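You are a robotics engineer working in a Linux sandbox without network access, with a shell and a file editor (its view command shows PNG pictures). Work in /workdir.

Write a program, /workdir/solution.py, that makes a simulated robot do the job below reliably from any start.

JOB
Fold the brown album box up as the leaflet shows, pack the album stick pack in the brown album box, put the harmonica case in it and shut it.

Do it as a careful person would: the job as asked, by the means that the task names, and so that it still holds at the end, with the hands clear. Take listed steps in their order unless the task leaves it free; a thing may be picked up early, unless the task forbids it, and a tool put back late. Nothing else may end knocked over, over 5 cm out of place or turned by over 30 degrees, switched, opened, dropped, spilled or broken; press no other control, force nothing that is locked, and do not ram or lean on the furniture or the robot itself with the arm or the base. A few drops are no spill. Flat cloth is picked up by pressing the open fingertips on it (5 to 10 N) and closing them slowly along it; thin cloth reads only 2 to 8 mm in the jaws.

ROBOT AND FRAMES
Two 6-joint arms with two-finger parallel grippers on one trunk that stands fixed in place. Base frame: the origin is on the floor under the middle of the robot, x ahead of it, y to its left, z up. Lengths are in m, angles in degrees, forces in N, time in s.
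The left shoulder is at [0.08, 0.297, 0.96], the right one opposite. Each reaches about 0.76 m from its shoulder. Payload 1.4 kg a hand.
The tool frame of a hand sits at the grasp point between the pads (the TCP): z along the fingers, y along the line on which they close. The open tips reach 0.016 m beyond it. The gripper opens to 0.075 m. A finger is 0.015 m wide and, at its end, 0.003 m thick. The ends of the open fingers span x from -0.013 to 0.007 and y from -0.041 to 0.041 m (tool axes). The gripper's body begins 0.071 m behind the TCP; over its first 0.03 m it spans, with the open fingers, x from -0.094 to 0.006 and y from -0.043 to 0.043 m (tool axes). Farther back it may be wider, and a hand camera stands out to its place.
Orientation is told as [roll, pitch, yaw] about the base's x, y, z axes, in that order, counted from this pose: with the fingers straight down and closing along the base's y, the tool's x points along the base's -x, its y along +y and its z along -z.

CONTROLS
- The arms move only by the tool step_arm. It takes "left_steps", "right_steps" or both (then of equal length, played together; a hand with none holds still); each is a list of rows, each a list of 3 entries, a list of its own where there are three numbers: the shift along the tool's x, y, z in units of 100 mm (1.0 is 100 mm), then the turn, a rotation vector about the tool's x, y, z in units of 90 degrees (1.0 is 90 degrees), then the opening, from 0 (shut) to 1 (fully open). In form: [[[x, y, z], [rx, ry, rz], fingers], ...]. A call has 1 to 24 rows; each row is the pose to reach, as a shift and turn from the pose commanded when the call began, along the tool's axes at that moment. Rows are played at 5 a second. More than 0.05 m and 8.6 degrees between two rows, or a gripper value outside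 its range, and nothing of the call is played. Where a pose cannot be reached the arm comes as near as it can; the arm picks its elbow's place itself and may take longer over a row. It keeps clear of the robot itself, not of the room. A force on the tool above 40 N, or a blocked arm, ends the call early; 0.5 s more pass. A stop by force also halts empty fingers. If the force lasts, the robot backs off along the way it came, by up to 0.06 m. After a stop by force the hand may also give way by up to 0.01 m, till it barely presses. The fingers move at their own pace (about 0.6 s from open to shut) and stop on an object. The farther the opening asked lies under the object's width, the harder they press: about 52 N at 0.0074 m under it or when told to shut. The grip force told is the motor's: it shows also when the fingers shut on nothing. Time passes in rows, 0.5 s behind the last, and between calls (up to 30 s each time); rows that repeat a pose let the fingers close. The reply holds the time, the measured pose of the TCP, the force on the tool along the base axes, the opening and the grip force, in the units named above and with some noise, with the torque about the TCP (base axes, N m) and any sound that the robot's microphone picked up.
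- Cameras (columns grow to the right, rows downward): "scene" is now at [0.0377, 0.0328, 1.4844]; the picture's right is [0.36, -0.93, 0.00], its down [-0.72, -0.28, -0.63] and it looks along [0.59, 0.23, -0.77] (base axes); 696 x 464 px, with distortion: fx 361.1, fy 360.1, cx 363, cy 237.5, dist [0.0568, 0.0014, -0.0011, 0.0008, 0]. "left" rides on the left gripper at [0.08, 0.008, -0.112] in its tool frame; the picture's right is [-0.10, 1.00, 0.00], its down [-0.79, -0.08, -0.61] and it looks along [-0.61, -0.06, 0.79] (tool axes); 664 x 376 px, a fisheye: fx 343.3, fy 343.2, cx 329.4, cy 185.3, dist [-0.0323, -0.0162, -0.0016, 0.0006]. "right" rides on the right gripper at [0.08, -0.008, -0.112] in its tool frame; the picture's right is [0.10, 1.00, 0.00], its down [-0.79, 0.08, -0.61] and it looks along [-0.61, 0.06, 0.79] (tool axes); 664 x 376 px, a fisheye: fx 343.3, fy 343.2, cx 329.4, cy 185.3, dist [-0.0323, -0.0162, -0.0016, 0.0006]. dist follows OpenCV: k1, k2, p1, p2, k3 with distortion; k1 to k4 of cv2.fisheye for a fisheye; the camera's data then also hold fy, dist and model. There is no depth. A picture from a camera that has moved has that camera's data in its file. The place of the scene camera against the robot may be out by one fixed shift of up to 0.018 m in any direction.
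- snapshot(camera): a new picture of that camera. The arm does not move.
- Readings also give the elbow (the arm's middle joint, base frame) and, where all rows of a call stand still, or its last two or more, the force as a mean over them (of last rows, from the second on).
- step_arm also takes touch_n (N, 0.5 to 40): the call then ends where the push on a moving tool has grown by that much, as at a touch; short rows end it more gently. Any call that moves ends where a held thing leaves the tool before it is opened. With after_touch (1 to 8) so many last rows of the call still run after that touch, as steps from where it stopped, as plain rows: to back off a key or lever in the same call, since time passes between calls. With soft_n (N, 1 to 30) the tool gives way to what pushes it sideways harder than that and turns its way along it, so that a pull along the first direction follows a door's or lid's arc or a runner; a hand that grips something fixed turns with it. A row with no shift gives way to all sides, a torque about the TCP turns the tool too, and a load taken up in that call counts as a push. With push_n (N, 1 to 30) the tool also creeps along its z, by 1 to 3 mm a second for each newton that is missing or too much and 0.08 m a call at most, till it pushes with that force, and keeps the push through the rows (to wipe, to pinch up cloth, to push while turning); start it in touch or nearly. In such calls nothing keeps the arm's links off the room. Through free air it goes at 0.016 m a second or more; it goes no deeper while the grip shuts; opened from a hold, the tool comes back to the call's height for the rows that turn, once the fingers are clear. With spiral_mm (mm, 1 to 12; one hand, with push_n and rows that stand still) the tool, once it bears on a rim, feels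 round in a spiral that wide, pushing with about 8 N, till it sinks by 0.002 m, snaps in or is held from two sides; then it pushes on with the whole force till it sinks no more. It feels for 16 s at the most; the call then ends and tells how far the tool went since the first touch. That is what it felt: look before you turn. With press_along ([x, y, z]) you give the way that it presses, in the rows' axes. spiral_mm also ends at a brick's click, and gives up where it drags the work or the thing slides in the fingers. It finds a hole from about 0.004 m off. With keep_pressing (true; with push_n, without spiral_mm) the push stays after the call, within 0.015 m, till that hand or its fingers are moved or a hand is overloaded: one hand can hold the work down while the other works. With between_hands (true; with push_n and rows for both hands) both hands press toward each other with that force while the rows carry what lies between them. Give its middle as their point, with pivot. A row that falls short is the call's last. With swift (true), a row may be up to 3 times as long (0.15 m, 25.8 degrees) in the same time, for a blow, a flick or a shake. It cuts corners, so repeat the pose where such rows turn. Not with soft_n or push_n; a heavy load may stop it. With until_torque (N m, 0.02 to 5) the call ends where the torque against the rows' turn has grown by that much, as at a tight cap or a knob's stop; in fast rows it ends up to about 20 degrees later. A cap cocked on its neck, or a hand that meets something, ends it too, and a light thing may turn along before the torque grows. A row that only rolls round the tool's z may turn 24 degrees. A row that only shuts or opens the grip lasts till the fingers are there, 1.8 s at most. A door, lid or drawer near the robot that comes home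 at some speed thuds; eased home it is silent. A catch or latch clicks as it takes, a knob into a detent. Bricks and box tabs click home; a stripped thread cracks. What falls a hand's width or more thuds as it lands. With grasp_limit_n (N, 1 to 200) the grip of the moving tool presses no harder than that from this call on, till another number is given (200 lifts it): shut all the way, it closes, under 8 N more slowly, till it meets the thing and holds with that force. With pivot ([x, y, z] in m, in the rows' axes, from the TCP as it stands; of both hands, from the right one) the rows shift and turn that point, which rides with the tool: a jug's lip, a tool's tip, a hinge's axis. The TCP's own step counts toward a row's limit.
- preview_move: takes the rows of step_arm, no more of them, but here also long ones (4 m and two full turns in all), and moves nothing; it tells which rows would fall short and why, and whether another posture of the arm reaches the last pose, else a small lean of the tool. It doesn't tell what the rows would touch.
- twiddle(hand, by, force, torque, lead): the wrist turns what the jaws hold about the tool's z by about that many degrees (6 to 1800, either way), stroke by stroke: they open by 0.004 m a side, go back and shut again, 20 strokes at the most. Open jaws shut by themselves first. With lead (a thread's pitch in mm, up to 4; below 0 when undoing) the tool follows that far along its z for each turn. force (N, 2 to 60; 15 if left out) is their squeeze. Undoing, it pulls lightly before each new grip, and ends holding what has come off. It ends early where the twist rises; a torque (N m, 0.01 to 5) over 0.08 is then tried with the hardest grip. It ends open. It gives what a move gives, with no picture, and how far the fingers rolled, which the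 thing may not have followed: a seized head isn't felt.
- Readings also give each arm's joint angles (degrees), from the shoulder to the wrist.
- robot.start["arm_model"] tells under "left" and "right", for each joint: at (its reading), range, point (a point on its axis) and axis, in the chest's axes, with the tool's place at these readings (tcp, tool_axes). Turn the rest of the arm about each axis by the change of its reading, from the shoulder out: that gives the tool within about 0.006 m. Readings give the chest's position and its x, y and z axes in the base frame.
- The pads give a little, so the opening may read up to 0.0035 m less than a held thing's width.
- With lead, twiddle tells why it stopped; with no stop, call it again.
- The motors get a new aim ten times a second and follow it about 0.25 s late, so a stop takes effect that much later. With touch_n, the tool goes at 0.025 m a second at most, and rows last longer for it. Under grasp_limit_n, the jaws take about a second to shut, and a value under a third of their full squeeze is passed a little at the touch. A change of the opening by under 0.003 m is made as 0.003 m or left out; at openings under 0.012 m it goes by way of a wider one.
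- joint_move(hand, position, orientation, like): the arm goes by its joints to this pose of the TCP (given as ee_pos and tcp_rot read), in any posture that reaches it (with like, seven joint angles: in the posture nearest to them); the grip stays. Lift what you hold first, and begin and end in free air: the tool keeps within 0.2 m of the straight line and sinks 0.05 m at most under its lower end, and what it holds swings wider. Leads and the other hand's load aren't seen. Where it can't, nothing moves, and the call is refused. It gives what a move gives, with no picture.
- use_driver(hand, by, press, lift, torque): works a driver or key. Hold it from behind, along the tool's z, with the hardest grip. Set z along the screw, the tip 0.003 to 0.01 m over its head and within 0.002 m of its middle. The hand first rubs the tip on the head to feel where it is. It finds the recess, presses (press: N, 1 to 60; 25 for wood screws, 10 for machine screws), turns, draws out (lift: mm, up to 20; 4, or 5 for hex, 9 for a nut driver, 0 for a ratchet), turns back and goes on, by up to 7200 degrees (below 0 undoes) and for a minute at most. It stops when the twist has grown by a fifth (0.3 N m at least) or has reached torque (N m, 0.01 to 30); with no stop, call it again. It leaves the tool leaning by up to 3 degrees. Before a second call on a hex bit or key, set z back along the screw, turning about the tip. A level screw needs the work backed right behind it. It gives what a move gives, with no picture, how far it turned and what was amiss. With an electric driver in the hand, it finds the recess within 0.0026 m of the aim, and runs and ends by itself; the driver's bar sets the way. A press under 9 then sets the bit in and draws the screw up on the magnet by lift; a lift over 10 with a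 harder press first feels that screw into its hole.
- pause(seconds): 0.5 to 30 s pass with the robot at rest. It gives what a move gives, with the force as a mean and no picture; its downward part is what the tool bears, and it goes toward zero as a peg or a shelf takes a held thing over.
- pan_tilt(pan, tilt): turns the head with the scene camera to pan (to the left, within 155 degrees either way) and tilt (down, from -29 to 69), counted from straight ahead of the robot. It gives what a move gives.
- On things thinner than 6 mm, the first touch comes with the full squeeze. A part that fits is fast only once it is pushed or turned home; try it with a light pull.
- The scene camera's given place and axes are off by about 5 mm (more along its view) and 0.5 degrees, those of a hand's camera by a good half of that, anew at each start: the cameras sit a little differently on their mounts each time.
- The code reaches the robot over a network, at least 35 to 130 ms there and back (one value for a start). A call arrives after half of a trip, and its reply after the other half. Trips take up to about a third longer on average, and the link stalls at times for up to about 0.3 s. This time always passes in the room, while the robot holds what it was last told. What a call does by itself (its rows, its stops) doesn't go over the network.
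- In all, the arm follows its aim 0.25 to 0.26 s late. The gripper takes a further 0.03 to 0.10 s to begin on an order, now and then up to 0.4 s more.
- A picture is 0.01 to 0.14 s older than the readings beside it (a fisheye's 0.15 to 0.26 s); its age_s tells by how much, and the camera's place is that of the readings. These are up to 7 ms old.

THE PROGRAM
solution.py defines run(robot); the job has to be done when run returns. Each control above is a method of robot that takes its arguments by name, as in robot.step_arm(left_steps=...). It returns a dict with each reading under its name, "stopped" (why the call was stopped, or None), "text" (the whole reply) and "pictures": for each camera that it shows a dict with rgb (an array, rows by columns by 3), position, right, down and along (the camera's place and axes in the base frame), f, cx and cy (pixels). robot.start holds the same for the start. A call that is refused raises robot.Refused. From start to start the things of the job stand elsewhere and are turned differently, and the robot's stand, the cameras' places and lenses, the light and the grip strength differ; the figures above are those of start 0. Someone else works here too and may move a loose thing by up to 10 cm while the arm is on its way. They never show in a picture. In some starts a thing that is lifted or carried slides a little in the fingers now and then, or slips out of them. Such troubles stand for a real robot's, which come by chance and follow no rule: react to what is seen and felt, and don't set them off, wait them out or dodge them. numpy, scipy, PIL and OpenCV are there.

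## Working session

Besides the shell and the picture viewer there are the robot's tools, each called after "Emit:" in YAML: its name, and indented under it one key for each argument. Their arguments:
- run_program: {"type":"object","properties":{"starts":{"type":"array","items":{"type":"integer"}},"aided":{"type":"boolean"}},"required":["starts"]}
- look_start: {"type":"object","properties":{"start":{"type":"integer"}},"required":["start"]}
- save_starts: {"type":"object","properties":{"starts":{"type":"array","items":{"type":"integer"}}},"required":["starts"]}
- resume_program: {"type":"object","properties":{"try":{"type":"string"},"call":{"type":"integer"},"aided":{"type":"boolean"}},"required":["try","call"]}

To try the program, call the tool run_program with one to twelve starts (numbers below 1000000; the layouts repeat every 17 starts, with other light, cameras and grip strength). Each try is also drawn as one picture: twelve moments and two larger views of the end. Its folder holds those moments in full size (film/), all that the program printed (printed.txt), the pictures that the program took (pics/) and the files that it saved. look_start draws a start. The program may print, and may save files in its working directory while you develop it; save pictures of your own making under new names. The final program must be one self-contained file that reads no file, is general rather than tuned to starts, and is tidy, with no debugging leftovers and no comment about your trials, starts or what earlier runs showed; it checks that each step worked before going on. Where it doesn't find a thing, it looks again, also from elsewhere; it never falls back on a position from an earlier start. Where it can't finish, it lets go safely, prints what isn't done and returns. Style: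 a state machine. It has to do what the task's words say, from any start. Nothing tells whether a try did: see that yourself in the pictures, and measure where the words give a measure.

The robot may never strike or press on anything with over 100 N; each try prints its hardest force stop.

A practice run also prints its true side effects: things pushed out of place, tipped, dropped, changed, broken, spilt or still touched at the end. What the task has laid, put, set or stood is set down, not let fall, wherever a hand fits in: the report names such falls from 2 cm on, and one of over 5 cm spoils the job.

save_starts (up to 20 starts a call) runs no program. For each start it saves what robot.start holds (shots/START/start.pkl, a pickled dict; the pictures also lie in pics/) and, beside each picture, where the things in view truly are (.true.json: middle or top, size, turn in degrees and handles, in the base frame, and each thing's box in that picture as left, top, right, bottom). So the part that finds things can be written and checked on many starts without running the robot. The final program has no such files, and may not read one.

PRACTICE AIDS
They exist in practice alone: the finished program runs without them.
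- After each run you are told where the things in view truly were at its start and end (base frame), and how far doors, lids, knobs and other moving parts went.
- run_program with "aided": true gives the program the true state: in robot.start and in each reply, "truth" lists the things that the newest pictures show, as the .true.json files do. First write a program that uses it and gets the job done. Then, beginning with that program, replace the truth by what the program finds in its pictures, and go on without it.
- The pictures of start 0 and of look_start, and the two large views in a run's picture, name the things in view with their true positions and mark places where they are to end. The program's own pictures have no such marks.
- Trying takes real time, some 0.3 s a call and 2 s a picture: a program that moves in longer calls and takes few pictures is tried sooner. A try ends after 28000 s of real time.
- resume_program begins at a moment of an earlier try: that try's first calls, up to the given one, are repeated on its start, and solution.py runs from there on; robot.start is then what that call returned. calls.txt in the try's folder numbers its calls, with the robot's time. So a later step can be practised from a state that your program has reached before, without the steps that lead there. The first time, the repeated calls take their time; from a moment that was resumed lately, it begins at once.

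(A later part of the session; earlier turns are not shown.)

```bash
cd /workdir/dev; cat src/70_job.py src/65_bench.py
```

```text
# ---------------------------------------------------------------- the job

EARS = ("front ear L", "front ear R", "back ear L", "back ear R")


class Job(Bench):
    """The states of the job. Each does one piece of work, looks at what came of it and names the next state."""

    # What is left to do in each state, and how often it may be entered.
    STATES = {
        "survey": ("find the blank and the items", 4),
        "calibrate": ("measure the hands against the blank", 1),
        "sides": ("fold the sides up", 18),
        "ears": ("turn the ears in", 14),
        "front": ("roll the front wall over the ears and lock it", 4),
        "pack": ("pack the items", 12),
        "fetch": ("draw an item nearer", 8),
        "wings": ("fold the lid's wings and flap", 18),
        "lid": ("bring the lid over", 3),
        "tuck": ("tuck the flap in and press the lid shut", 6),
        "check": ("make sure that the lid stays shut", 3),
    }

    def __init__(self, robot):
        super().__init__(robot)
        self.goals = {}         # how far each crease is to be overbent next time
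        self.ironed = dict.fromkeys(CREASES, 0)
        self.cast = None        # the arms that shut the lid, and their ways
        self.steps = {}
        flips, leans = (1, -1), (0, 10, -10, 20, -20)
        for crease in ("side L", "side R"):
            self.steps[crease] = Role(ROOT, Folder, [crease], (0, 25, -25), flips, leans)
        for crease in EARS:
            self.steps[crease] = Role(ROOT, EarTurner, [crease], flips, (0, 15, 30))
        self.steps["front"] = Relay(Role(["left"], Pitcher, *Pitcher.WAYS), Role(["left"], Presser, *Presser.WAYS),
                                    Role(["right"], Roller, *Roller.WAYS))
        for crease, along in (("wing R", -15), ("wing L", 15), ("flap", 0)):
            self.steps[crease] = Role(ROOT, Folder, [crease], [along], flips, leans)
        self.steps["lid"] = Duet(Role(["left"], Closer, *Closer.WAYS), Role(["right"], Tucker, *Tucker.WAYS))

    def ahead(self, step):
        """This step and the next few that are still to be done."""
        later = list(self.steps)[list(self.steps).index(step) + 1:]
        return [self.steps[name] for name in [step] + [n for n in later if n not in CREASES or self.angle(n) < 75][:6]]

    # -- finding things

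    def survey(self, attempt):
        for arm in self.arms.values():
            self.park(arm)
        self.rig.call("pan_tilt", pan=(20, 5, 35, 15)[attempt], tilt=(52, 48, 55, 42)[attempt])
        self.rig.call("pause", seconds=0.5)
        view, belief = self.rig.view("scene"), self.belief
        chart = Chart(WORKSPACE, 0.75, 0.005)
        blank = Chart((0, 0), 0.37, 0.005).fill(CARD.slabs(CARD.frames((0, 0, 0), {})), 0.02)
        footing, _ = chart.search(chart.warp(belief.camera(view)[0], view.card), blank, 180)
        belief.reset(belief.part["box"], [*footing.place[:2] * 1000, footing.turn], (30, 30, 5))
        x, cov, share = belief.fit_card(view, belief.x, (5, 3, 3))
        if share < 0.55:
            return "survey"
        belief.x, belief.cov = x, cov
        self.overview = view
        return "calibrate" if self.map_table() else "survey"

    def map_table(self):
        """Reads the table, the leaflet and the items from the head's picture."""
        camera, items = self.belief.camera(self.overview)[0], packing_list()
        table, leaflet = find_table_and_leaflet(self.overview, camera, self.belief.frames())
        if table is None or not all(item.find(self.overview, camera, table) for item in items):
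            return False
        self.site, self.loose = Site(table, leaflet), items
        return True

    def calibrate(self, attempt):
        for hand in ("right", "left"):
            arm, seen = self.call_on(hand), 0
            for place, lean, roll, bank in (((-10, 30, 150), 10, 0, 0), ((-30, -20, 110), 20, 70, 10),
                                            ((-20, 60, 120), 0, -70, -10), ((-10, -40, 90), 30, -20, 0)):
                at = on_card(self.belief.frames(), *place)
                away = (at - ROOT[hand]) * (1, 1, 0)
                at += unit(away) * (np.clip(np.linalg.norm(away), 0.3, 0.47) - np.linalg.norm(away))
                pose = Pose(at, rot(unit(away) * bank) @ facing(bearing(away), lean, roll), FULL_OPEN)
                if self.site.room(hand, [pose])[0] > 5:
                    self.travel(arm, pose)
                    view = self.rig.view(hand)
                    if not seen:
                        self.belief.fit_fingers(view)
                    seen += locate(self.belief, view, span=0.06, turn=8)
            if not seen:
                raise Trouble(f"the {hand} hand's camera does not find the blank")
        self.belief.reset(self.belief.part["jitter"], 0, Belief.JITTER)
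        self.map_table()
        self.planner, self.overview = Planner(self.site, self.belief.box), None
        return "sides"

    def sight(self, item, arm, pose):
        """Measures an item with a hand's camera; tells whether it lay where it was thought to."""
        before = item.footing
        self.travel(arm, pose)
        for name in (arm.hand, "scene"):
            view = self.rig.view(name)
            if item.find(view, self.belief.camera(view)[0], self.site.table):
                item.footing = Footing(item.footing.place, before.turn + wrap(item.footing.turn - before.turn, 180))
                return name != "scene" and np.linalg.norm(item.footing.place - before.place) < 0.02 \
                    and abs(item.footing.turn - before.turn) < 12
            self.park(arm)
        for pan, tilt in ((-10, 45), (40, 55), (10, 62)):
            self.rig.call("pan_tilt", pan=pan, tilt=tilt)
            self.rig.call("pause", seconds=0.5)
            view = self.rig.view("scene")
            if item.find(view, self.belief.camera(view)[0], self.site.table):
                return False
        raise Trouble(f"the {item.name} is not to be seen")

    # -- folding

    def fold(self, crease, overbend):
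        """Gives a short panel the one stroke that suits how far up it stands."""
        (arm, way), = self.make_room(self.ahead(crease))
        stroke, angle = self.get_ready(arm, Folder, way), self.angle(crease)
        under = [stroke.toe((stroke.length + 8, up), stroke.scooping_tilt(angle), 50) for up in (0, 50)]
        if angle >= 42:
            goal = stroke.iron(arm, angle, self.goals.get(crease, overbend))
            self.touched(**{crease: (angle - 8, 75, 110)})
        elif stroke.edge_height(angle) > 12 and self.site.room(arm.hand, under)[0] > 2:
            stroke.scoop(arm, angle)
            self.touched(**{crease: (0, 54, 75)})
        else:
            stroke.lift(arm, angle)
            self.touched(**{crease: (0, angle + 12, 55)})
        self.get_ready(arm, Folder, way)
        if angle >= 42:
            self.goals[crease] = min(goal + np.clip(1.6 * (88 - self.angle(crease)), 4, 12), 172)
        self.ironed[crease] += angle >= 65

    def stands(self, crease, least):
        """Whether a panel is far enough up; a little less will do for each time that it has been gone over."""
        return self.angle(crease) >= least - 3 * self.ironed[crease]

    def sides(self, attempt):
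        low = [side for side in ("side L", "side R") if not self.stands(side, 84)]
        if not low:
            return "ears"
        self.fold(max(low, key=lambda side: (self.angle(side) > 8, self.steps[side].best(self.site, [self.belief.box])[0])),
                  145)
        return "sides"

    def ears(self, attempt):
        for crease in EARS:
            least, overbend = (79, 148) if crease.startswith("front") else (83, 158)
            if self.angle(crease) < least and self.goals.get(crease, 0) < 180:
                if crease.startswith("back") and self.angle("front") < 45 and self.route_for(self.ahead(crease))[1] < 6:
                    continue        # there is room for this ear only once the front is folded
                (arm, way), = self.make_room(self.ahead(crease))
                self.look(arm, EarTurner(self.belief.frames(), *way).vantage(self.angle(crease)))
                goal = min(self.goals.get(crease, overbend), 166)
                EarTurner(self.belief.frames(), *way).swing(arm, self.angle(crease), goal)
                self.touched(**{crease: (0, 85, 110)})
                self.look(arm, EarTurner(self.belief.frames(), *way).vantage(85))
                self.goals[crease] = self.goals.get(crease, overbend) + 9 * (self.angle(crease) > 65)
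                return "ears"
        return "front" if self.angle("front") < 45 else "pack"

    def front(self, attempt):
        (holder, grip), (arm, way) = self.make_room(self.ahead("front"))
        self.park(holder)
        roller = self.get_ready(arm, Roller, way)
        self.travel(arm, roller.pose((170, 170), 0, -30, 0))
        hold, roller = self.get_ready(holder, Pitcher, grip), Roller(self.belief.frames(), *way)
        hold.take(holder)
        planned = roller.origin
        roller.raise_wall(arm, holder, hold)
        roller.roll(arm)
        roller.clamp(arm)
        hold.origin = holder.here().at - (hold.pose(0).at - hold.origin)
        hold.leave(holder)
        self.belief.reset(self.belief.part["box"], self.belief.box + (roller.origin - planned) * (1000, 1000, 0), (5, 5, 3))
        for crease, angle in (("front", 90), ("top", 86), ("inner", 94), ("side L", 89), ("side R", 90),
                              *((ear, 90) for ear in EARS[:2])):
            self.belief.reset(self.belief.slot(crease), angle, 2)
        presser = Presser(self.belief.frames(), *self.steps["front"].sequel(self.site, self.belief.box, ("right", way)))
        self.travel(holder, presser.pose(45))
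        roller.lock(arm, holder, presser)
        self.touched(front=(40, 90, 92), back=(0, 8, 20))
        self.park(holder)
        self.get_ready(arm, Roller, way)
        if self.rig.clicks < 2 or self.angle("front") < 82:
            raise Trouble("the front wall's tabs are not home")
        return "ears"

    # -- packing

    def grasps(self, item, hand, lean):
        """The room that a hand with this lean has at an item, and the footing from which it has the most."""
        packer, rated = Packer(self.belief.frames(), item, 0, lean), []
        for turn in (0, 180):
            footing = Footing(item.footing.place, item.footing.turn + turn)
            low = packer.pose(footing, 0, 16)
            rated.append((min(self.site.room(hand, [low, packer.pose(footing, 60, 16), packer.vantage(footing)])[0],
                              self.leeway(low.tcp, low.R, low.width, item) + 4), footing))
        return max(rated, key=lambda r: r[0])

    def pack(self, attempt):
        if not self.loose:
            return "wings"
        item = self.loose[0]
        role = Role(ROOT, Packer, [item], *Packer.WAYS)
        role.strokes = {cast: packer for cast, packer in role.strokes.items()
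                        if self.grasps(item, cast[0][0], packer.lean)[0] > 6}
        if not role.strokes or self.planner.chart(role).max() < 6:
            return "fetch"
        (arm, way), = self.make_room([role] + self.ahead("wing R"))
        packer = self.get_ready(arm, Packer, way)
        item.footing = self.grasps(item, arm.hand, packer.lean)[1]
        if not self.sight(item, arm, packer.vantage(item.footing)):
            return "pack"
        self.watcher = None
        if packer.take(arm) and packer.carry(arm, self.obstacles(item)):
            item.footing = packer.berth
        packer.release(arm)
        self.sight(item, arm, packer.vantage(item.footing))
        corners = abs((item.corners() - on_card(self.belief.frames(), 0, 0, 0)) @ self.belief.frames()[0][0]) * 1000
        if (corners.max(0)[:2] < (86, 68)).all():
            self.loose.remove(item)
        self.touched()
        return "pack"

    def fetch(self, attempt):
        item = self.loose[0]
        rated = []
        for hand, (lean, roll) in product(ROOT, Puller.WAYS):
            puller, start = Puller(hand, item, lean, roll), item.footing.place
            low = puller.pose(start, press=4)
            room = min(self.site.room(hand, [low, puller.pose(start, 35)])[0], self.leeway(low.tcp, low.R, 0, item))
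            if room > 2:
                goal, worth = self.clear_spot(puller)
                rated.append((worth + 6 * min(room, 10) - lean / 4, puller, goal))
        if not rated:
            raise Trouble(f"the {item.name} is out of reach")
        _, puller, goal = max(rated, key=lambda r: r[0])
        arm, start = self.call_on(puller.hand), item.footing.place
        outlook = ROOT[arm.hand] + unit((start - ROOT[arm.hand]) * (1, 1, 0)) * min(
            np.linalg.norm((start - ROOT[arm.hand])[:2]) - 0.04, 0.56)
        pose = Pose((*outlook[:2], TABLE + 0.11), facing(bearing(start - ROOT[arm.hand]), 25), FULL_OPEN)
        if self.sight(item, arm, pose):
            self.travel(arm, puller.pose(item.footing.place, 35))
            puller.draw(arm, goal)
            item.footing = Footing(goal, item.footing.turn)
            self.sight(item, arm, Pose(goal + EZ * 0.11, facing(bearing(goal - ROOT[arm.hand]), 10), FULL_OPEN))
        return "pack"

    def clear_spot(self, puller):
        """The best place to which an item can be drawn, and its worth."""
        item, root, things = puller.item, ROOT[puller.hand], self.obstacles(puller.item)[:, :2]
        start, rim = item.footing.place, item.top()[::2] - item.footing.place
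        goals = start + [(*polar(r, a), 0) for r in np.arange(0.04, 0.3, 0.025) for a in range(0, 360, 15)]
        reach, apart = np.linalg.norm((goals - root)[:, :2], axis=1), cKDTree(things)
        clear = apart.query((np.linspace(start, goals, 9)[:, :, None] + rim)[..., :2])[0].min(-1)
        clear = np.minimum(clear, self.site.clearance(np.linspace(start, goals, 9)) - 0.06)
        worth = 1000 * (np.minimum(clear[-1], 0.045) * 3 + np.minimum(self.site.inside_edge(goals), 0.1) * 2
                        - np.maximum(abs(reach - 0.41) - 0.05, 0) - np.linalg.norm(goals - start, axis=1) / 10)
        worth -= 1000 * ((clear.min(0) < np.minimum(clear[0] - 0.003, 0.015)) | (self.site.inside_edge(goals) < 0.05))
        for i in np.argsort(-worth)[:40]:
            if self.site.room(puller.hand, [puller.pose(goals[i], up) for up in (0, 50)])[0] > 4:
                return goals[i], worth[i]
        return start, -1000

    # -- shutting

    def wings(self, attempt):
        for crease, least in (("wing R", 42), ("wing L", 42), ("flap", 38), ("wing L", 88), ("wing R", 88)):
            if not self.stands(crease, least):
                self.fold(crease, 164)
                return "wings"
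        return "lid"

    def lid_angles(self):
        return [self.angle(crease) for crease in ("back", "lid", "flap")]

    def watch_lid(self, total, flap):
        """Measures the lid, which should stand at about these angles, from where the tucking hand is."""
        arm, way = self.cast[1]
        self.belief.reset(self.belief.slot("back"), 89, 1.5)
        self.touched(lid=(total - 103, total - 89, total - 75), flap=flap)
        self.glance(arm)
        return Tucker(self.belief.frames(), *way)

    def lid(self, attempt):
        (closer, reach), (arm, way) = self.cast = self.make_room(self.ahead("lid"))
        self.park(closer)
        tucker, start = self.get_ready(arm, Tucker, way), self.lid_angles()[:2]
        lid = self.get_ready(closer, Closer, reach) if sum(start) < 35 else Closer(self.belief.frames(), *reach)
        self.travel(closer, lid.entry(*start))
        arm.glide(tucker.hold(40), tucker.hold(10))
        arm.glide(tucker.hold(press=12), speed=0.02)
        lid.sweep(closer, *start)
        arm.glide(tucker.pose((15, 66), 0, -40, 0), tucker.aside())
        self.rig.follow({closer: lid.on_lid(143)})
        return "tuck"

    def tuck(self, attempt):
        (closer, reach), (arm, _) = self.cast
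        for total in (150, 153):
            self.rig.follow({closer: Closer(self.belief.frames(), *reach).on_lid(total)})
        tucker = self.watch_lid(150, (30, self.angle("flap"), 75))
        if self.unsure:
            self.let_go()
            return "check"
        lid, total = Closer(self.belief.frames(), *reach), Closer.AJAR
        lid.bear(closer, sum(self.lid_angles()[:2]))
        for _ in range(2):
            self.rig.follow({closer: lid.on_lid(total)})
        tucker.bend(arm, closer, lid, self.angle("flap"))
        for goal in (161, 166):
            tucker = self.watch_lid(total + 2, (75, 102, 130))
            drop = max(goal - sum(self.lid_angles()[:2]), 0)
            tucker.lower(arm, closer, lid, self.lid_angles(), (total, total + drop))
            total += drop
        tucker.withdraw(arm, closer, lid, total + 4)
        tucker = self.watch_lid(173, (20, 88, 100))
        if self.angle("flap") < 75:
            return "tuck"
        self.rig.follow({closer: lid.on_lid(178, press=3)}, speed=0.03)
        closer.lead = np.zeros(3)
        tucker.press(arm)
        lid.leave(closer)
        self.belief.reset([self.belief.slot("back"), self.belief.slot("lid")], 90, 2)
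        self.park(closer)
        tucker.leave(arm)
        self.park(arm)
        return "check"

    def check(self, attempt):
        self.rig.call("pause", seconds=10)
        self.touched()
        view = self.rig.view("scene")
        if not best_guess(self.belief, view, [dict(back=(back - 12, back, back + 12), lid=(lid - 15, lid, lid + 15),
                                                   flap=(15, flap, 95))
                                              for back, lid, flap in ((89, 85, 87), (89, 55, 55), (62, 52, 55))]):
            raise Trouble("the box is not found as it should be")
        back, lid, flap = self.lid_angles()
        return "done" if back + lid > 173 and flap > 70 else "lid"

    def let_go(self):
        """Opens both hands where they are, and takes them up and away."""
        for arm in self.arms.values():
            here, arm.lead = arm.here(), np.zeros(3)
            loose = here.but(width=min(here.width + 0.02, FULL_OPEN))
            arm.glide(loose, dwell=3, grasp_limit_n=200)
            arm.glide(loose.but(at=here.at + EZ * max(0, TABLE + 0.1 - here.at[2])))
        for arm in self.arms.values():
            self.park(arm)

    def work(self, state="survey"):
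        entered = dict.fromkeys(self.STATES, 0)
        try:
            while state != "done":
                if entered[state] == self.STATES[state][1]:
                    raise Trouble("it did not come right in several tries")
                entered[state] += 1
                state = getattr(self, state)(entered[state] - 1)
            print("The box is folded, packed and shut.")
        except (Trouble, self.rig.robot.Refused) as trouble:
            left = [task for task, _ in list(self.STATES.values())[list(self.STATES).index(state):]]
            print(f"Stopped, as {trouble}. Not done: {'; '.join(left)}.")
            self.let_go()


def run(robot):
    Job(robot).work()


# ---------------------------------------------------------------- the robot at its table

class Trouble(Exception):
    """A step cannot be finished."""


class Bench:
    """Looking, moving the hands through free air and sliding the box."""

    def __init__(self, robot):
        self.rig = Rig(robot)
        self.belief, self.arms = self.rig.belief, self.rig.arms
        self.site = self.planner = None
        self.loose = []         # the items that still lie on the table
        self.unsure = {}        # the range in which each crease may be that was worked since the last look
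        self.watcher = None     # the arm that took the last look, if nothing was touched since

    def angle(self, crease):
        return self.belief.angles()[crease]

    def obstacles(self, but=None):
        """Points on the tops of the things on the table."""
        return np.vstack([CARD.points(self.belief.frames(), slice(1, None, 9))]
                         + [item.top() for item in self.loose if item is not but])

    def leeway(self, p, R, width, but=None):
        """How far a hand at these poses is, in mm, from the things on the table."""
        middles, radii = hand_balls(p, R, width)
        apart = middles[..., None, :] - self.obstacles(but)
        apart[..., 2] = np.maximum(apart[..., 2], 0)
        return (np.minimum(np.linalg.norm(apart, axis=-1).min(-1), self.site.clearance(middles)) - radii).min(-1) * 1000

    def headroom(self, arm, p, R, width):
        """How far a hand at these poses is, in mm, from the table, the things on it and the other hand."""
        other = next(a for a in self.arms.values() if a is not arm)
        (middles, radii), (others, sizes) = hand_balls(p, R, width), hand_balls(*other.tool(), other.width)
        apart = (np.linalg.norm(middles[..., None, :] - others, axis=-1) - sizes).min(-1)
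        return np.minimum(self.leeway(p, R, width),
                          (np.minimum(apart, middles[..., 2] - TABLE) - 0.02 - radii).min(-1) * 1000)

    def travel(self, arm, pose):
        """Takes a hand to a pose by the lowest way that is clear."""
        def links(pose, up=0.0, back=0.0):
            home = unit((ROOT[arm.hand] - pose.tcp) * (1, 1, 0))
            q = self.belief.link_angles(arm.hand, pose.tcp + EZ * up + home * back, pose.R)[0]
            return np.clip(q, JOINT_LOW + (1, 1, 18, 1, 1, 1), JOINT_HIGH - 1)

        here, rated = arm.here(), []
        for up, back in ((0, 0), (0.03, 0), (0.07, 0.01), (0.12, 0.04), (0.17, 0.08)):
            path = [links(here), links(here, up, back), links(pose, up, back), links(pose)]
            path = path if up else path[::3]
            samples = np.vstack([np.linspace(a, b, 3 + joint_rows(arm.hand, a, b)) for a, b in zip(path, path[1:])])
            p, R = (np.array(part) for part in zip(*[self.belief.true_link(arm.hand, q) for q in samples]))
            room = self.headroom(arm, p, R, max(pose.width, arm.width)) if self.site else np.full(2, 99)
            rated.append((min(room.min() - min(room[0] - 4, room[-1] - 4, 30), 0), -up, path))
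            if rated[-1][0] == 0:
                break
        return arm.swing(max(rated, key=lambda r: r[:2])[2], pose.aim)

    def park(self, arm):
        heading = 56 * np.sign(ROOT[arm.hand][1])
        pose = Pose(ROOT[arm.hand] + (*polar(0.27, heading), 0.06), facing(heading, 15), FULL_OPEN)
        if np.linalg.norm(arm.here().at - pose.at) > 0.04:
            self.travel(arm, pose)

    def call_on(self, *hands):
        """Parks the hand that is not needed; gives the first of those that are."""
        for hand, arm in self.arms.items():
            if hand not in hands:
                self.park(arm)
        return self.arms[hands[0]]

    def touched(self, **unsure):
        """Notes that the card was handled, and between which angles these creases may now stand."""
        self.watcher = None
        self.belief.loosen(self.belief.part["box"], (4, 4, 2))
        for crease, angle in self.belief.angles().items():
            self.belief.loosen(self.belief.slot(crease), 1.5 if abs(angle) > 3 else 0.2)
        for crease, (low, likely, high) in unsure.items():
            self.belief.reset(self.belief.slot(crease), likely, 4)
            self.unsure[crease] = (low, high)

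    def glance(self, arm, span=0.03, turn=4):
        """Measures the card with a hand's camera where it is; tells whether it was found."""
        found = locate(self.belief, self.rig.view(arm.hand), self.unsure, span, turn)
        if found:
            self.watcher, self.unsure = arm, {}
        return found

    def look(self, arm, pose):
        """Measures the card with a hand's camera at this pose; where that fails, from higher up and with the head's."""
        if self.watcher is arm and np.linalg.norm(arm.here().tcp - pose.tcp) < 0.025 \
                and np.linalg.norm(rotvec(arm.here().R.T @ pose.R)) < 12:
            return
        self.belief.loosen(self.belief.part["box"], (1, 1, 0.3))
        for up, span, turn in ((0, 0.03, 4), (0.04, 0.06, 12), (0.08, 0.12, 32)):
            self.travel(arm, pose.but(at=pose.at + EZ * up))
            if self.glance(arm, span, turn):
                return
        self.call_on(arm.hand)
        self.park(arm)
        if not locate(self.belief, self.rig.view("scene"), self.unsure, 0.15, 60):
            raise Trouble("the box is not found as it should be")
        self.travel(arm, pose)
        self.unsure = {}

    def get_ready(self, arm, kind, way):
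        """Looks at the card from where a stroke begins; gives that stroke."""
        self.look(arm, kind(self.belief.frames(), *way).outline[0])
        return kind(self.belief.frames(), *way)

    def walls(self):
        """The sides that stand high enough to be taken hold of."""
        return [side for side in ("side L", "side R") if self.angle(side) > 65]

    def slide_box(self, route):
        """Slides the box along a route, as far as one grip takes it."""
        role = Role(ROOT, WallHolder, self.walls(), *WallHolder.WAYS)
        for count in range(len(route), 1, -1):
            rating, ((hand, way),) = role.best(self.site, route[:count])
            if rating > 4:
                break
        else:
            raise Trouble("the box is out of reach")
        arm = self.call_on(hand)
        grip = self.get_ready(arm, WallHolder, way)
        if np.linalg.norm((self.belief.box - route[0]) * (1, 1, 3)) > 25:
            return
        grip.take(arm)
        stops = route[:count] + np.linspace(self.belief.box - route[0], 0, count)
        grips = [WallHolder(CARD.frames(stop, self.belief.angles()), *way) for stop in stops[1:]]
        arm.glide(*[grip.pose(0) for grip in grips], speed=0.1, spin=30, dwell=2)
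        grips[-1].leave(arm)
        self.belief.reset(self.belief.part["box"], stops[-1], (5, 5, 4))
        self.touched()
        self.get_ready(arm, WallHolder, way)

    def route_for(self, steps):
        return self.planner.route(steps, self.belief.box, self.belief.angles(), self.loose)

    def make_room(self, steps):
        """Slides the box, if need be, till the first of the steps can be done; gives each role's arm and way."""
        for tried in range(6):
            rating, cast = steps[0].best(self.site, [self.belief.box])
            route, promised = self.route_for(steps) if rating < 7 and self.walls() else (None, -1)
            if rating >= 7 or rating > 0 and (tried > 2 or promised < rating + 4):
                self.call_on(*[hand for hand, _ in cast])
                return [(self.arms[hand], way) for hand, way in cast]
            if promised < 3:
                break
            self.slide_box(route)
        raise Trouble("there is no place for the box where the hands can work on it")
```

```bash
cd /workdir/dev; sed -i 's/self.entry(0), self.tip((228, 3), -50)\]/self.entry(0, 0), self.tip((228, 3), -50)]/' src/55_strokes.py; cat mk.sh; cat dbg.py; ./mk.sh o.py st.py x1.py; cat src/35_find.py | head -110
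```

```text
#!/bin/bash
# mk.sh [extra files]: library + dbg + extras -> solution.py and dev/lib.py
cd /workdir/dev; cat src/[1-7]*.py dbg.py > lib.py; cat lib.py "$@" > ../solution.py; python3 -m py_compile ../solution.py; rm -rf ../__pycache__

# ---- development helpers
import json, pickle, os, time, sys, io, base64, zlib, traceback
np.set_printoptions(precision=1, suppress=True, linewidth=220)
LOG = open('log.txt', 'w') if os.path.exists('solution.py') and not os.path.exists('dev') else None
OPT = dict(stop=None, mirror=False, save=True)
CKS = {}
def P(*a): print(*a, file=LOG, flush=True)
TN = {'left side':'side L','right side':'side R','left front ear':'front ear L','right front ear':'front ear R','left back ear':'back ear L','right back ear':'back ear R','front wall':'front','wall top':'top','inner wall':'inner','back wall':'back','lid':'lid','lid flap':'flap','left lid wing':'wing L','right lid wing':'wing R'}
def things(tr):
    if not tr: return {}
    tr = tr['things'] if isinstance(tr, dict) else tr
    return {t['name'].replace('brown album box', '').strip() or 'box': t for t in tr}
def short(n): return ''.join(w[0] for w in n.split()) if ' ' in n else n
PIV = {'lid flap': (0, 283.7), 'wall top': (0, -130.6), 'front wall': (0, -81.7), 'back wall': (0, 81.7), 'lid': (0, 130.6), 'left side': (-96.6, 0), 'right side': (96.6, 0)}
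def truepose(T):
    ks = [k for k in PIV if k in T and abs(T[k]['pivot'][2] - 0.7415) < 0.0016]
    A = np.array([(0, 0)] + [PIV[k] for k in ks]) @ [1, 1j]; Bq = np.array([T['box']['centre'][:2]] + [T[k]['pivot'][:2] for k in ks]) @ [1e3, 1e3j]
    z = ((Bq - Bq.mean()) * np.conj(A - A.mean())).sum() + 6000 * np.exp(1j * T['box']['yaw'] * RAD); z /= abs(z); c = Bq.mean() - z * A.mean()
    return np.array([c.real, c.imag, np.angle(z) / RAD])
def tangles(T): return {TN[k]: t['now'] for k, t in T.items() if k in TN}
def bstate(b): return ' '.join('%s=%.0f' % (short(k), a) for k, a in b.angles().items() if abs(a) > 0.7) + ' box%s' % b.box
def overlay(b, view, sc=1, x=None):
    im = cv2.resize(view.picture['rgb'][:, :, ::-1], None, fx=sc, fy=sc, interpolation=cv2.INTER_CUBIC); cam = b.camera(view, x)[0]
    m = cv2.resize(view.blind.astype(np.uint8), None, fx=sc, fy=sc); cv2.drawContours(im, cv2.findContours(m, cv2.RETR_LIST, cv2.CHAIN_APPROX_NONE)[0], -1, (255, 0, 0), 1)
    for f, col in ((CARD.contours, (0, 0, 255)), (CARD.rims, (0, 255, 0))):
        for p in f(b.frames(x), cam)[1]: cv2.circle(im, tuple(np.round(((p+.5)*sc-.5)*16).astype(int)), 10, col, -1, cv2.LINE_AA, 4)
    return im if view.name == 'scene' else cv2.rotate(im, cv2.ROTATE_180)
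D = dict(n=0, T={}, shown={}, bad=0, rig=None, box=None, share=0)
def caller():
    f = sys._getframe(2); names = []; me = arm = None
    while f:
        n = f.f_code.co_name
        if n not in ('call', 'play', 'move', 'glide', 'follow', '_counted', 'view', '<listcomp>', 'work', 'run', 'wrapped') and not (n == 'swing' and isinstance(f.f_locals.get('self'), Arm)):
            if not names: me, arm = f.f_locals.get('self'), f.f_locals.get('arm')
            names.append(n)
        f = f.f_back
    return names[0] if names else '', me, arm
_call = Rig.call
def _counted(self, control, **k):
    D['rig'] = self; D['n'] += 1; r = _call(self, control, **k); T = things(r.get('truth')); D['T'].update(T); D['fresh'] = T
    D['pending'] = (D['n'], control, caller(), [h for h in ROOT if h + '_steps' in k], r)
    if control != 'step_arm': flush(self)
    return r
def flush(self):
    if not D.get('pending'): return
    n, control, (name, me, arm), hands, r = D.pop('pending'); s = ''; T = D['fresh']
    for h in hands:
        a = self.arms[h]; w = a.width; s += ' ' + h[0].upper()
        if isinstance(me, Straddle) and (a is arm): s += ' B(%.0f,%.0f) A(%.0f,%.0f) th%.0f' % (*me.measure(a, -w * 500), *me.measure(a, w * 500), rotvec(a.tool()[1] @ me.upright.T) @ me.axis)
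        elif name not in ('travel',): F = self.belief.frames(); s += ' (%.0f,%.0f,%.0f)' % tuple((a.here().at - F[1][0]) @ F[0][0] * 1e3)
        s += ' w%.0f' % (w * 1e3) + (' g%.0f' % r[h + '_grip_force'] if r[h + '_grip_force'] > 2 else '')
    if name in OPT.get('forces', ()): s += ' F%.0f,%.0f' % (r['left_contact_force'][2], r['right_contact_force'][2])
    for k, v in sorted(tangles(T).items()):
        if k in OPT.get('fine', ()): s += ' %s=%.1f' % (short(k), v)
        elif abs(v - D['shown'].get(k, 0)) > 1.9: s += ' %s=%.0f' % (short(k), v); D['shown'][k] = v
    if 'box' in T:
        c = np.array([*np.array(T['box']['centre']) * 1e3, T['box']['yaw'], T['box']['tilt']])
        if D['box'] is None or abs(c - D['box']).max() > 1.9: s += ' box(%.0f,%.0f,%.0f' % (c[0], c[1], c[3]) + (',t%.0f)' % c[4] if c[4] > 1 else ')'); D['box'] = c
    if r['stopped']: s += ' STOP ' + ('left-tool' if 'held thing' in r['stopped'] else r['stopped'][:80])
    for l in r['text'].split('\n'):
        if 'out of reach' in l or 'heard' in l: s += ' !' + l.replace('out of reach, approached as far as the arm can', 'OOR')[:110]; D['bad'] += 'reach' in l
    if s or control not in ('snapshot', 'pause'): P('%d %s%s' % (n, name if control == 'step_arm' else control, s))
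    if D['bad'] > 12: raise SystemExit
Rig.call = _counted
_play = Rig.play
def _flushed(self, plans, **o):
    try: return _play(self, plans, **o)
    finally: flush(self)
_counted0 = _counted
def _counted(self, control, **k):
    if D.get('pending'): flush(self)
    return _counted0(self, control, **k)
_flushed.__code__ = _flushed.__code__.replace(co_name='play'); Rig.play = _flushed; Rig.call = _counted
_fit = Belief.fit_card
def _fit_card(self, *a):
    r = _fit(self, *a); D['share'] = r[2]; return r
Belief.fit_card = _fit_card
def dump_view(view, name, **k):
    if OPT['save']: pickle.dump(dict(name=view.name, pic={**view.picture, 'rgb': cv2.imencode('.png', view.picture['rgb'])[1]}, arms=view.arms, T=dict(D['T']), fresh=list(D['fresh']), **k), open('%s%04d.pkl' % (name, D['n']), 'wb'))
_locate = locate
def locate(belief, view, unsure=None, span=0.03, turn=4):
    dump_view(view, 'v', x=belief.x.copy(), cov=belief.cov.copy(), mount=belief.mount, unsure=dict(unsure or {}), span=span, turn=turn); t0 = time.process_time()
    ok = _locate(belief, view, unsure, span, turn); T = D['T']; s = ''; A = belief.angles()
    if 'box' in T: s = 'dbox%s' % (belief.box - truepose(T)); s += ''.join(' %s=%.0f/%.0f' % (short(k), A[k], v) for k, v in tangles(T).items() if abs(A[k] - v) > 2 or k in (unsure or {}))
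    else: s = bstate(belief)
    P('%d LOOK %s %s %.2f %s' % (D['n'], view.name[0], 'ok' if ok else 'FAIL', D['share'], s))
    if OPT['mirror'] and 'box' in T:
        for k, v in tangles(T).items():
            if abs(A[k] - v) > 2.5 or not ok: belief.reset(belief.slot(k), v, 1)
        if ok and abs(belief.box - truepose(T) - D.setdefault('off', belief.box - truepose(T))).max() < 9: D['off'] = belief.box - truepose(T)
        elif 'off' in D: belief.reset(belief.part['box'], truepose(T) + D['off'], (1.5, 1.5, .5)); P('  box mirrored'); return True
    return ok
_find = Item.find
def _item_find(self, view, camera, table):
    ok = _find(self, view, camera, table); t = D['T'].get(self.name); b = D['rig'].belief
    if view.name != 'scene': dump_view(view, 'i', x=b.x.copy(), cov=b.cov.copy(), mount=b.mount, item=self.name, table=(table.place, table.turn))
    P('%d ITEM %s %s %s' % (D['n'], self.name[:5], view.name[0], 'no' if not ok else '%s %.0f' % (self.footing.place[:2] * 1e3, self.footing.turn)), 'true %s %.0f' % (np.array(t['centre']) * 1e3, t['yaw']) if t else '')
    return ok
Item.find = _item_find
_room = Bench.make_room
def _make_room(self, steps):
    t0 = time.process_time(); r = _room(self, steps); P('ROOM', [(a.hand[0], *[getattr(x, 'name', x) for x in w]) for a, w in r], "'%.0f')" % steps[0].best(self.site, [self.belief.box])[0], self.belief.box); return r
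Bench.make_room = _make_room
_place = Planner.route
def _placed(self, *a):
    t0 = time.process_time(); r = _place(self, *a); P('PLACE', a[1], '->', r[0][-1], len(r[0]), '%.0f' % r[1], 'cpu %.0f' % (time.process_time() - t0)); return r
Planner.route = _placed
class Saver(pickle.Pickler):
    def persistent_id(self, o):
        if isinstance(o, type) and globals().get(o.__name__) is o: return o.__name__
        if o is D['rig'].robot: return 'ROBOT'
        if o is D['rig'].reply: return 'REPLY'
        if isinstance(o, np.ndarray) and o.size > 2000 and len(o) != len(D['rig'].belief.x): return 'NONE'
def checkpoint(job, state):
    if getattr(job, 'overview', None) is not None: return
    f = io.BytesIO(); Saver(f).dump((job, state, {k: D[k] for k in ('n', 'shown', 'box', 'T')}, D.get('off'))); open('ck%04d.bin' % D['n'], 'wb').write(pickle.dumps((job.rig.reply['time'], job.rig.reply['left_ee_pos'], zlib.compress(f.getvalue()))))
def wrap_state(name):
    method = getattr(Job, name)
    def wrapped(self, attempt):
        if name == OPT['stop']: P('STOPPED before', name); raise SystemExit
        if self.planner: checkpoint(self, name)
        P('== %s %d call %d t=%.0f %s' % (name, attempt, D['n'], self.rig.reply['time'], ' '.join('%s=%.0f' % (short(k), v) for k, v in sorted(tangles(D['T']).items()) if abs(v) > 1.5) if not attempt else ''))
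        try: return method(self, attempt)
        except Trouble as t: P('TROUBLE', t); raise
    setattr(Job, name, wrapped)
for _n in Job.STATES: wrap_state(_n)
def run(robot):
    key = sorted(CKS, key=lambda k: abs(k[0] - robot.start['time']) + 300 * abs(k[1] - robot.start['left_ee_pos'][0])) if robot.start['time'] > 1 else []
    if key: P('resumed', key[0], robot.start['time'], robot.start['left_ee_pos'][0])
    try:
        if not key: job = Job(robot); D['rig'] = job.rig; D['T'].update(things(robot.start.get('truth'))); job.work()
        else:
            class Loader(pickle.Unpickler):
                def persistent_load(self, k): return robot if k == 'ROBOT' else robot.start if k == 'REPLY' else None if k == 'NONE' else globals()[k]
            old, state, d, off = Loader(io.BytesIO(zlib.decompress(base64.b64decode(CKS[key[0]])))).load(); D.update(d, rig=old.rig)
            if off is not None: D['off'] = off
            job = Job.__new__(Job); _init = Bench.__init__; Bench.__init__ = lambda *a: None; job.__init__(robot); Bench.__init__ = _init
            vars(job).update({k: v for k, v in vars(old).items() if k != 'steps'}); job.planner = Planner(job.site, job.belief.box); [vars(a).setdefault('doubt', 1.0) for a in job.arms.values()]; job.work(state)
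        P('END t=%.0f' % job.rig.reply['time'], ' '.join('%s=%.0f' % (short(k), v) for k, v in sorted(tangles(D['T']).items())))
    except SystemExit: P('EXIT')
    except Exception: P(traceback.format_exc()[-900:]); print('exception')


# ---------------------------------------------------------------- finding things on the table

class Chart:
    """A square map of the table's plane; columns run along x and rows along y."""

    def __init__(self, middle, half, cell):
        self.middle, self.cell, self.count = np.array(middle[:2], float), cell, int(half / cell)
        self.shape = (2 * self.count + 1,) * 2

    def warp(self, camera, image, falloff=0):
        """The picture laid on the table; far parts count for less by this power of their distance."""
        k = np.arange(-self.count, self.count + 1) * self.cell
        ground = np.dstack([*np.meshgrid(self.middle[0] + k, self.middle[1] + k), np.full(self.shape, TABLE)])
        rays = unit(ground - camera.place)
        pixels = np.where((rays @ camera.axes[2] > 0.1)[..., None], camera.project(ground), -9)
        laid = cv2.remap(image.astype(np.float32), pixels.astype(np.float32), None, cv2.INTER_LINEAR)
        return laid * (abs(rays[..., 2]) ** falloff).astype(np.float32) if falloff else laid

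    def fill(self, polygons, ring=0):
        """Ones within the polygons, and minus ones in a ring of this width round them."""
        mask = np.zeros(self.shape, np.float32)
        for polygon in polygons:
            corners = (np.array(polygon)[:, :2] - self.middle) / self.cell + self.count
            cv2.fillConvexPoly(mask, cv2.convexHull(np.round(corners * 8).astype(np.int32)), 1, shift=3)
        size = 2 * int(ring / self.cell) + 1
        return 2 * mask - cv2.dilate(mask, cv2.getStructuringElement(cv2.MORPH_ELLIPSE, (size, size)))

    def overlay(self, level, stencil, turns):
        """The footing of the stencil's middle at which it agrees best with the map, and how well."""
        best, middle = (-np.inf,), (len(stencil) - 1) / 2
        for turn in turns:
            turned = cv2.warpAffine(stencil, cv2.getRotationMatrix2D((middle, middle), -turn, 1), stencil.shape)
            _, score, _, corner = cv2.minMaxLoc(cv2.matchTemplate(level.astype(np.float32), turned, cv2.TM_CCORR))
            best = max(best, (score, corner, turn))
        place = self.middle + (np.array(best[1]) + middle - self.count) * self.cell
        return Footing(place, best[2]), best[0] / abs(stencil).sum()

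    def search(self, level, stencil, span):
        rough = self.overlay(level, stencil, range(-span, span + 1, 4))[0]
        return self.overlay(level, stencil, rough.turn + np.arange(-3, 3.1))


def shadow(camera, points):
    """Where the rays from the camera through these points meet the table."""
    rays = points - camera.place
    return camera.place + rays * ((TABLE - camera.place[2]) / np.minimum(rays[..., 2:], -0.01))


def rectangle(length, width):
    return np.array([(1, 1, 0), (-1, 1, 0), (-1, -1, 0), (1, -1, 0)]) * (length / 2, width / 2, 0)


class Footing:
    """Where a thing stands on the table and how it is turned."""

    def __init__(self, place, turn):
        self.place, self.turn, self.R = np.array([*place[:2], TABLE]), turn, rot(EZ * turn)

    def world(self, points):
        return self.place + np.asarray(points) @ self.R.T

    def local(self, points):
        return (points - self.place) @ self.R


WORKSPACE = (0.5, 0.15)
TABLE_SIZE = np.array([0.80, 0.935])
LEAFLET = np.array([(x, y, z) for x, z in ((0, 0), (0.134, 0.265), (0.193, 0)) for y in (-0.21, 0.21)])


def overlay_card(belief, view, x, span, turn):
    """Slides and turns the card's shadow over the picture; gives the state at which it lies best."""
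    camera, box = belief.camera(view, x)[0], belief.part["box"]
    cell, middle = 0.0025 if camera.fisheye and turn < 20 else 0.005, x[box][:2] / 1000
    chart = Chart(middle, 0.4 + span, cell)
    stencil = Chart(middle, 0.4, cell).fill([shadow(camera, slab) for slab in CARD.slabs(belief.frames(x))], 0.02)
    footing, _ = chart.search(chart.warp(camera, view.card, 2 * camera.fisheye), stencil, turn)
    x = x.copy()
    x[box] = (*footing.place[:2] * 1000, x[box][2] + footing.turn)
    return x


def scan_crease(belief, view, x, crease, angles):
    """Tries these angles of a crease against the picture; gives the state with the best."""
    camera, moving, x = belief.camera(view, x)[0], carried_by(crease), x.copy()
    still, scores = np.zeros(view.card.shape, np.uint8), []
    for i, slab in enumerate(CARD.slabs(belief.frames(x))):
        if i not in moving:
            paint_hull(still, camera, slab)
    flutes = np.minimum(view.flutes, 0.2) * (1 - view.blind)
    for angle in angles:
        x[belief.slot(crease)] = angle
        frames, mask = belief.frames(x), still.copy()
        slabs = CARD.slabs(frames)
        for i in moving:
            paint_hull(mask, camera, slabs[i])
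        _, pixels, normals = CARD.rims(frames, camera, moving)
        beside = np.maximum(sample(flutes, pixels + normals * 6), sample(flutes, pixels - normals * 6))
        scores.append(view.card[mask > 0].sum() + 400 * (sample(flutes, pixels) - beside).sum())
    x[belief.slot(crease)] = angles[np.argmax(scores)]
    return x


def locate(belief, view, unsure=None, span=0.03, turn=4):
    """Brings the belief into line with a picture; `unsure` gives the range of each crease that may be anywhere in it."""
    box, x = belief.part["box"], overlay_card(belief, view, belief.x, span, turn)
    for crease, (low, high) in (unsure or {}).items():
        x = scan_crease(belief, view, x, crease, np.arange(low, high + 1, 2.5))
```

Emit:
resume_program:
  try: "064_start0"
  call: 472
  aided: true

```text
start 0: the program ran to its end; ended at 1207 s after 153 calls; force stops 0; side effects: none; picture: runs/066_start0/film.png
truly, at the start (base frame, m): brown album box middle [0.436, 0.229, 0.741], turned 41.0 degrees; album stick pack middle [0.543, -0.026, 0.749], turned 178.0 degrees; brown album box inside top [0.435, 0.23, 0.743], turned 41.0 degrees; harmonica case middle [0.638, 0.041, 0.751], turned -84.0 degrees; brown album box left back ear middle [0.275, 0.23, 0.741], turned to 0.0 degrees (shut 90.0, open 0.0); brown album box back wall middle [0.366, 0.309, 0.741], turned to -0.0 degrees (shut 90.0, open 0.0); brown album box left lid wing middle [0.214, 0.316, 0.741], turned to 0.0 degrees (shut 90.0, open 0.0); brown album box left side middle [0.344, 0.15, 0.741], turned to 0.0 degrees (shut 90.0, open 0.0); brown album box lid middle [0.3, 0.386, 0.741], turned to 0.0 degrees (shut 90.0, open 0.0); brown album box right back ear middle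 [0.458, 0.388, 0.741], turned to 0.0 degrees (shut 90.0, open 0.0); brown album box lid flap middle [0.237, 0.459, 0.741], turned to 0.0 degrees (shut 90.0, open 0.0); brown album box left front ear middle [0.415, 0.069, 0.741], turned to -0.0 degrees (shut 90.0, open 0.0); brown album box right lid wing middle [0.382, 0.461, 0.741], turned to 0.0 degrees (shut 90.0, open 0.0); brown album box front wall middle [0.505, 0.149, 0.741], turned to -0.0 degrees (shut 90.0, open 0.0); brown album box right side middle [0.527, 0.308, 0.741], turned to 0.0 degrees (shut 90.0, open 0.0); brown album box wall top middle [0.524, 0.128, 0.741], turned to -0.0 degrees (shut 90.0, open 0.0)
truly, at the end (base frame, m): brown album box middle [0.464, 0.048, 0.741], turned 29.0 degrees; album stick pack middle [0.428, 0.028, 0.752], turned -61.0 degrees; brown album box inside top [0.463, 0.049, 0.743], turned 29.0 degrees; harmonica case middle [0.495, 0.067, 0.754], turned -61.0 degrees; album box leaflet middle [0.581, 0.472, 0.873], turned -48.0 degrees; shirt basket middle [0.103, 0.841, 0.785], turned -135.0 degrees
truly, parts that move: brown album box left back ear turns from 90 (shut) to 0 (open) degrees: 0 at the start, 0 to 90.6 on the way, 89.4 at the end; brown album box back wall turns from 90 (shut) to 0 (open) degrees: -0 at the start, -0 to 90.5 on the way, 87.6 at the end; brown album box left lid wing turns from 90 (shut) to 0 (open) degrees: 0 at the start, 0 to 93.9 on the way, 92.9 at the end; brown album box left side turns from 90 (shut) to 0 (open) degrees: 0 at the start, 0 to 89.8 on the way, 89.7 at the end; brown album box lid turns from 90 (shut) to 0 (open) degrees: 0 at the start, -0.7 to 94.9 on the way, 94.9 at the end; brown album box right back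 ear turns from 90 (shut) to 0 (open) degrees: 0 at the start, 0 to 90.3 on the way, 89.4 at the end; brown album box lid flap turns from 90 (shut) to 0 (open) degrees: 0 at the start, 0 to 104.7 on the way, 84.8 at the end; brown album box left front ear turns from 90 (shut) to 0 (open) degrees: -0 at the start, -0 to 89.6 on the way, 89.6 at the end
Stopped, as it did not come right in several tries. Not done: tuck the flap in and press the lid shut; make sure that the lid stays shut.
```

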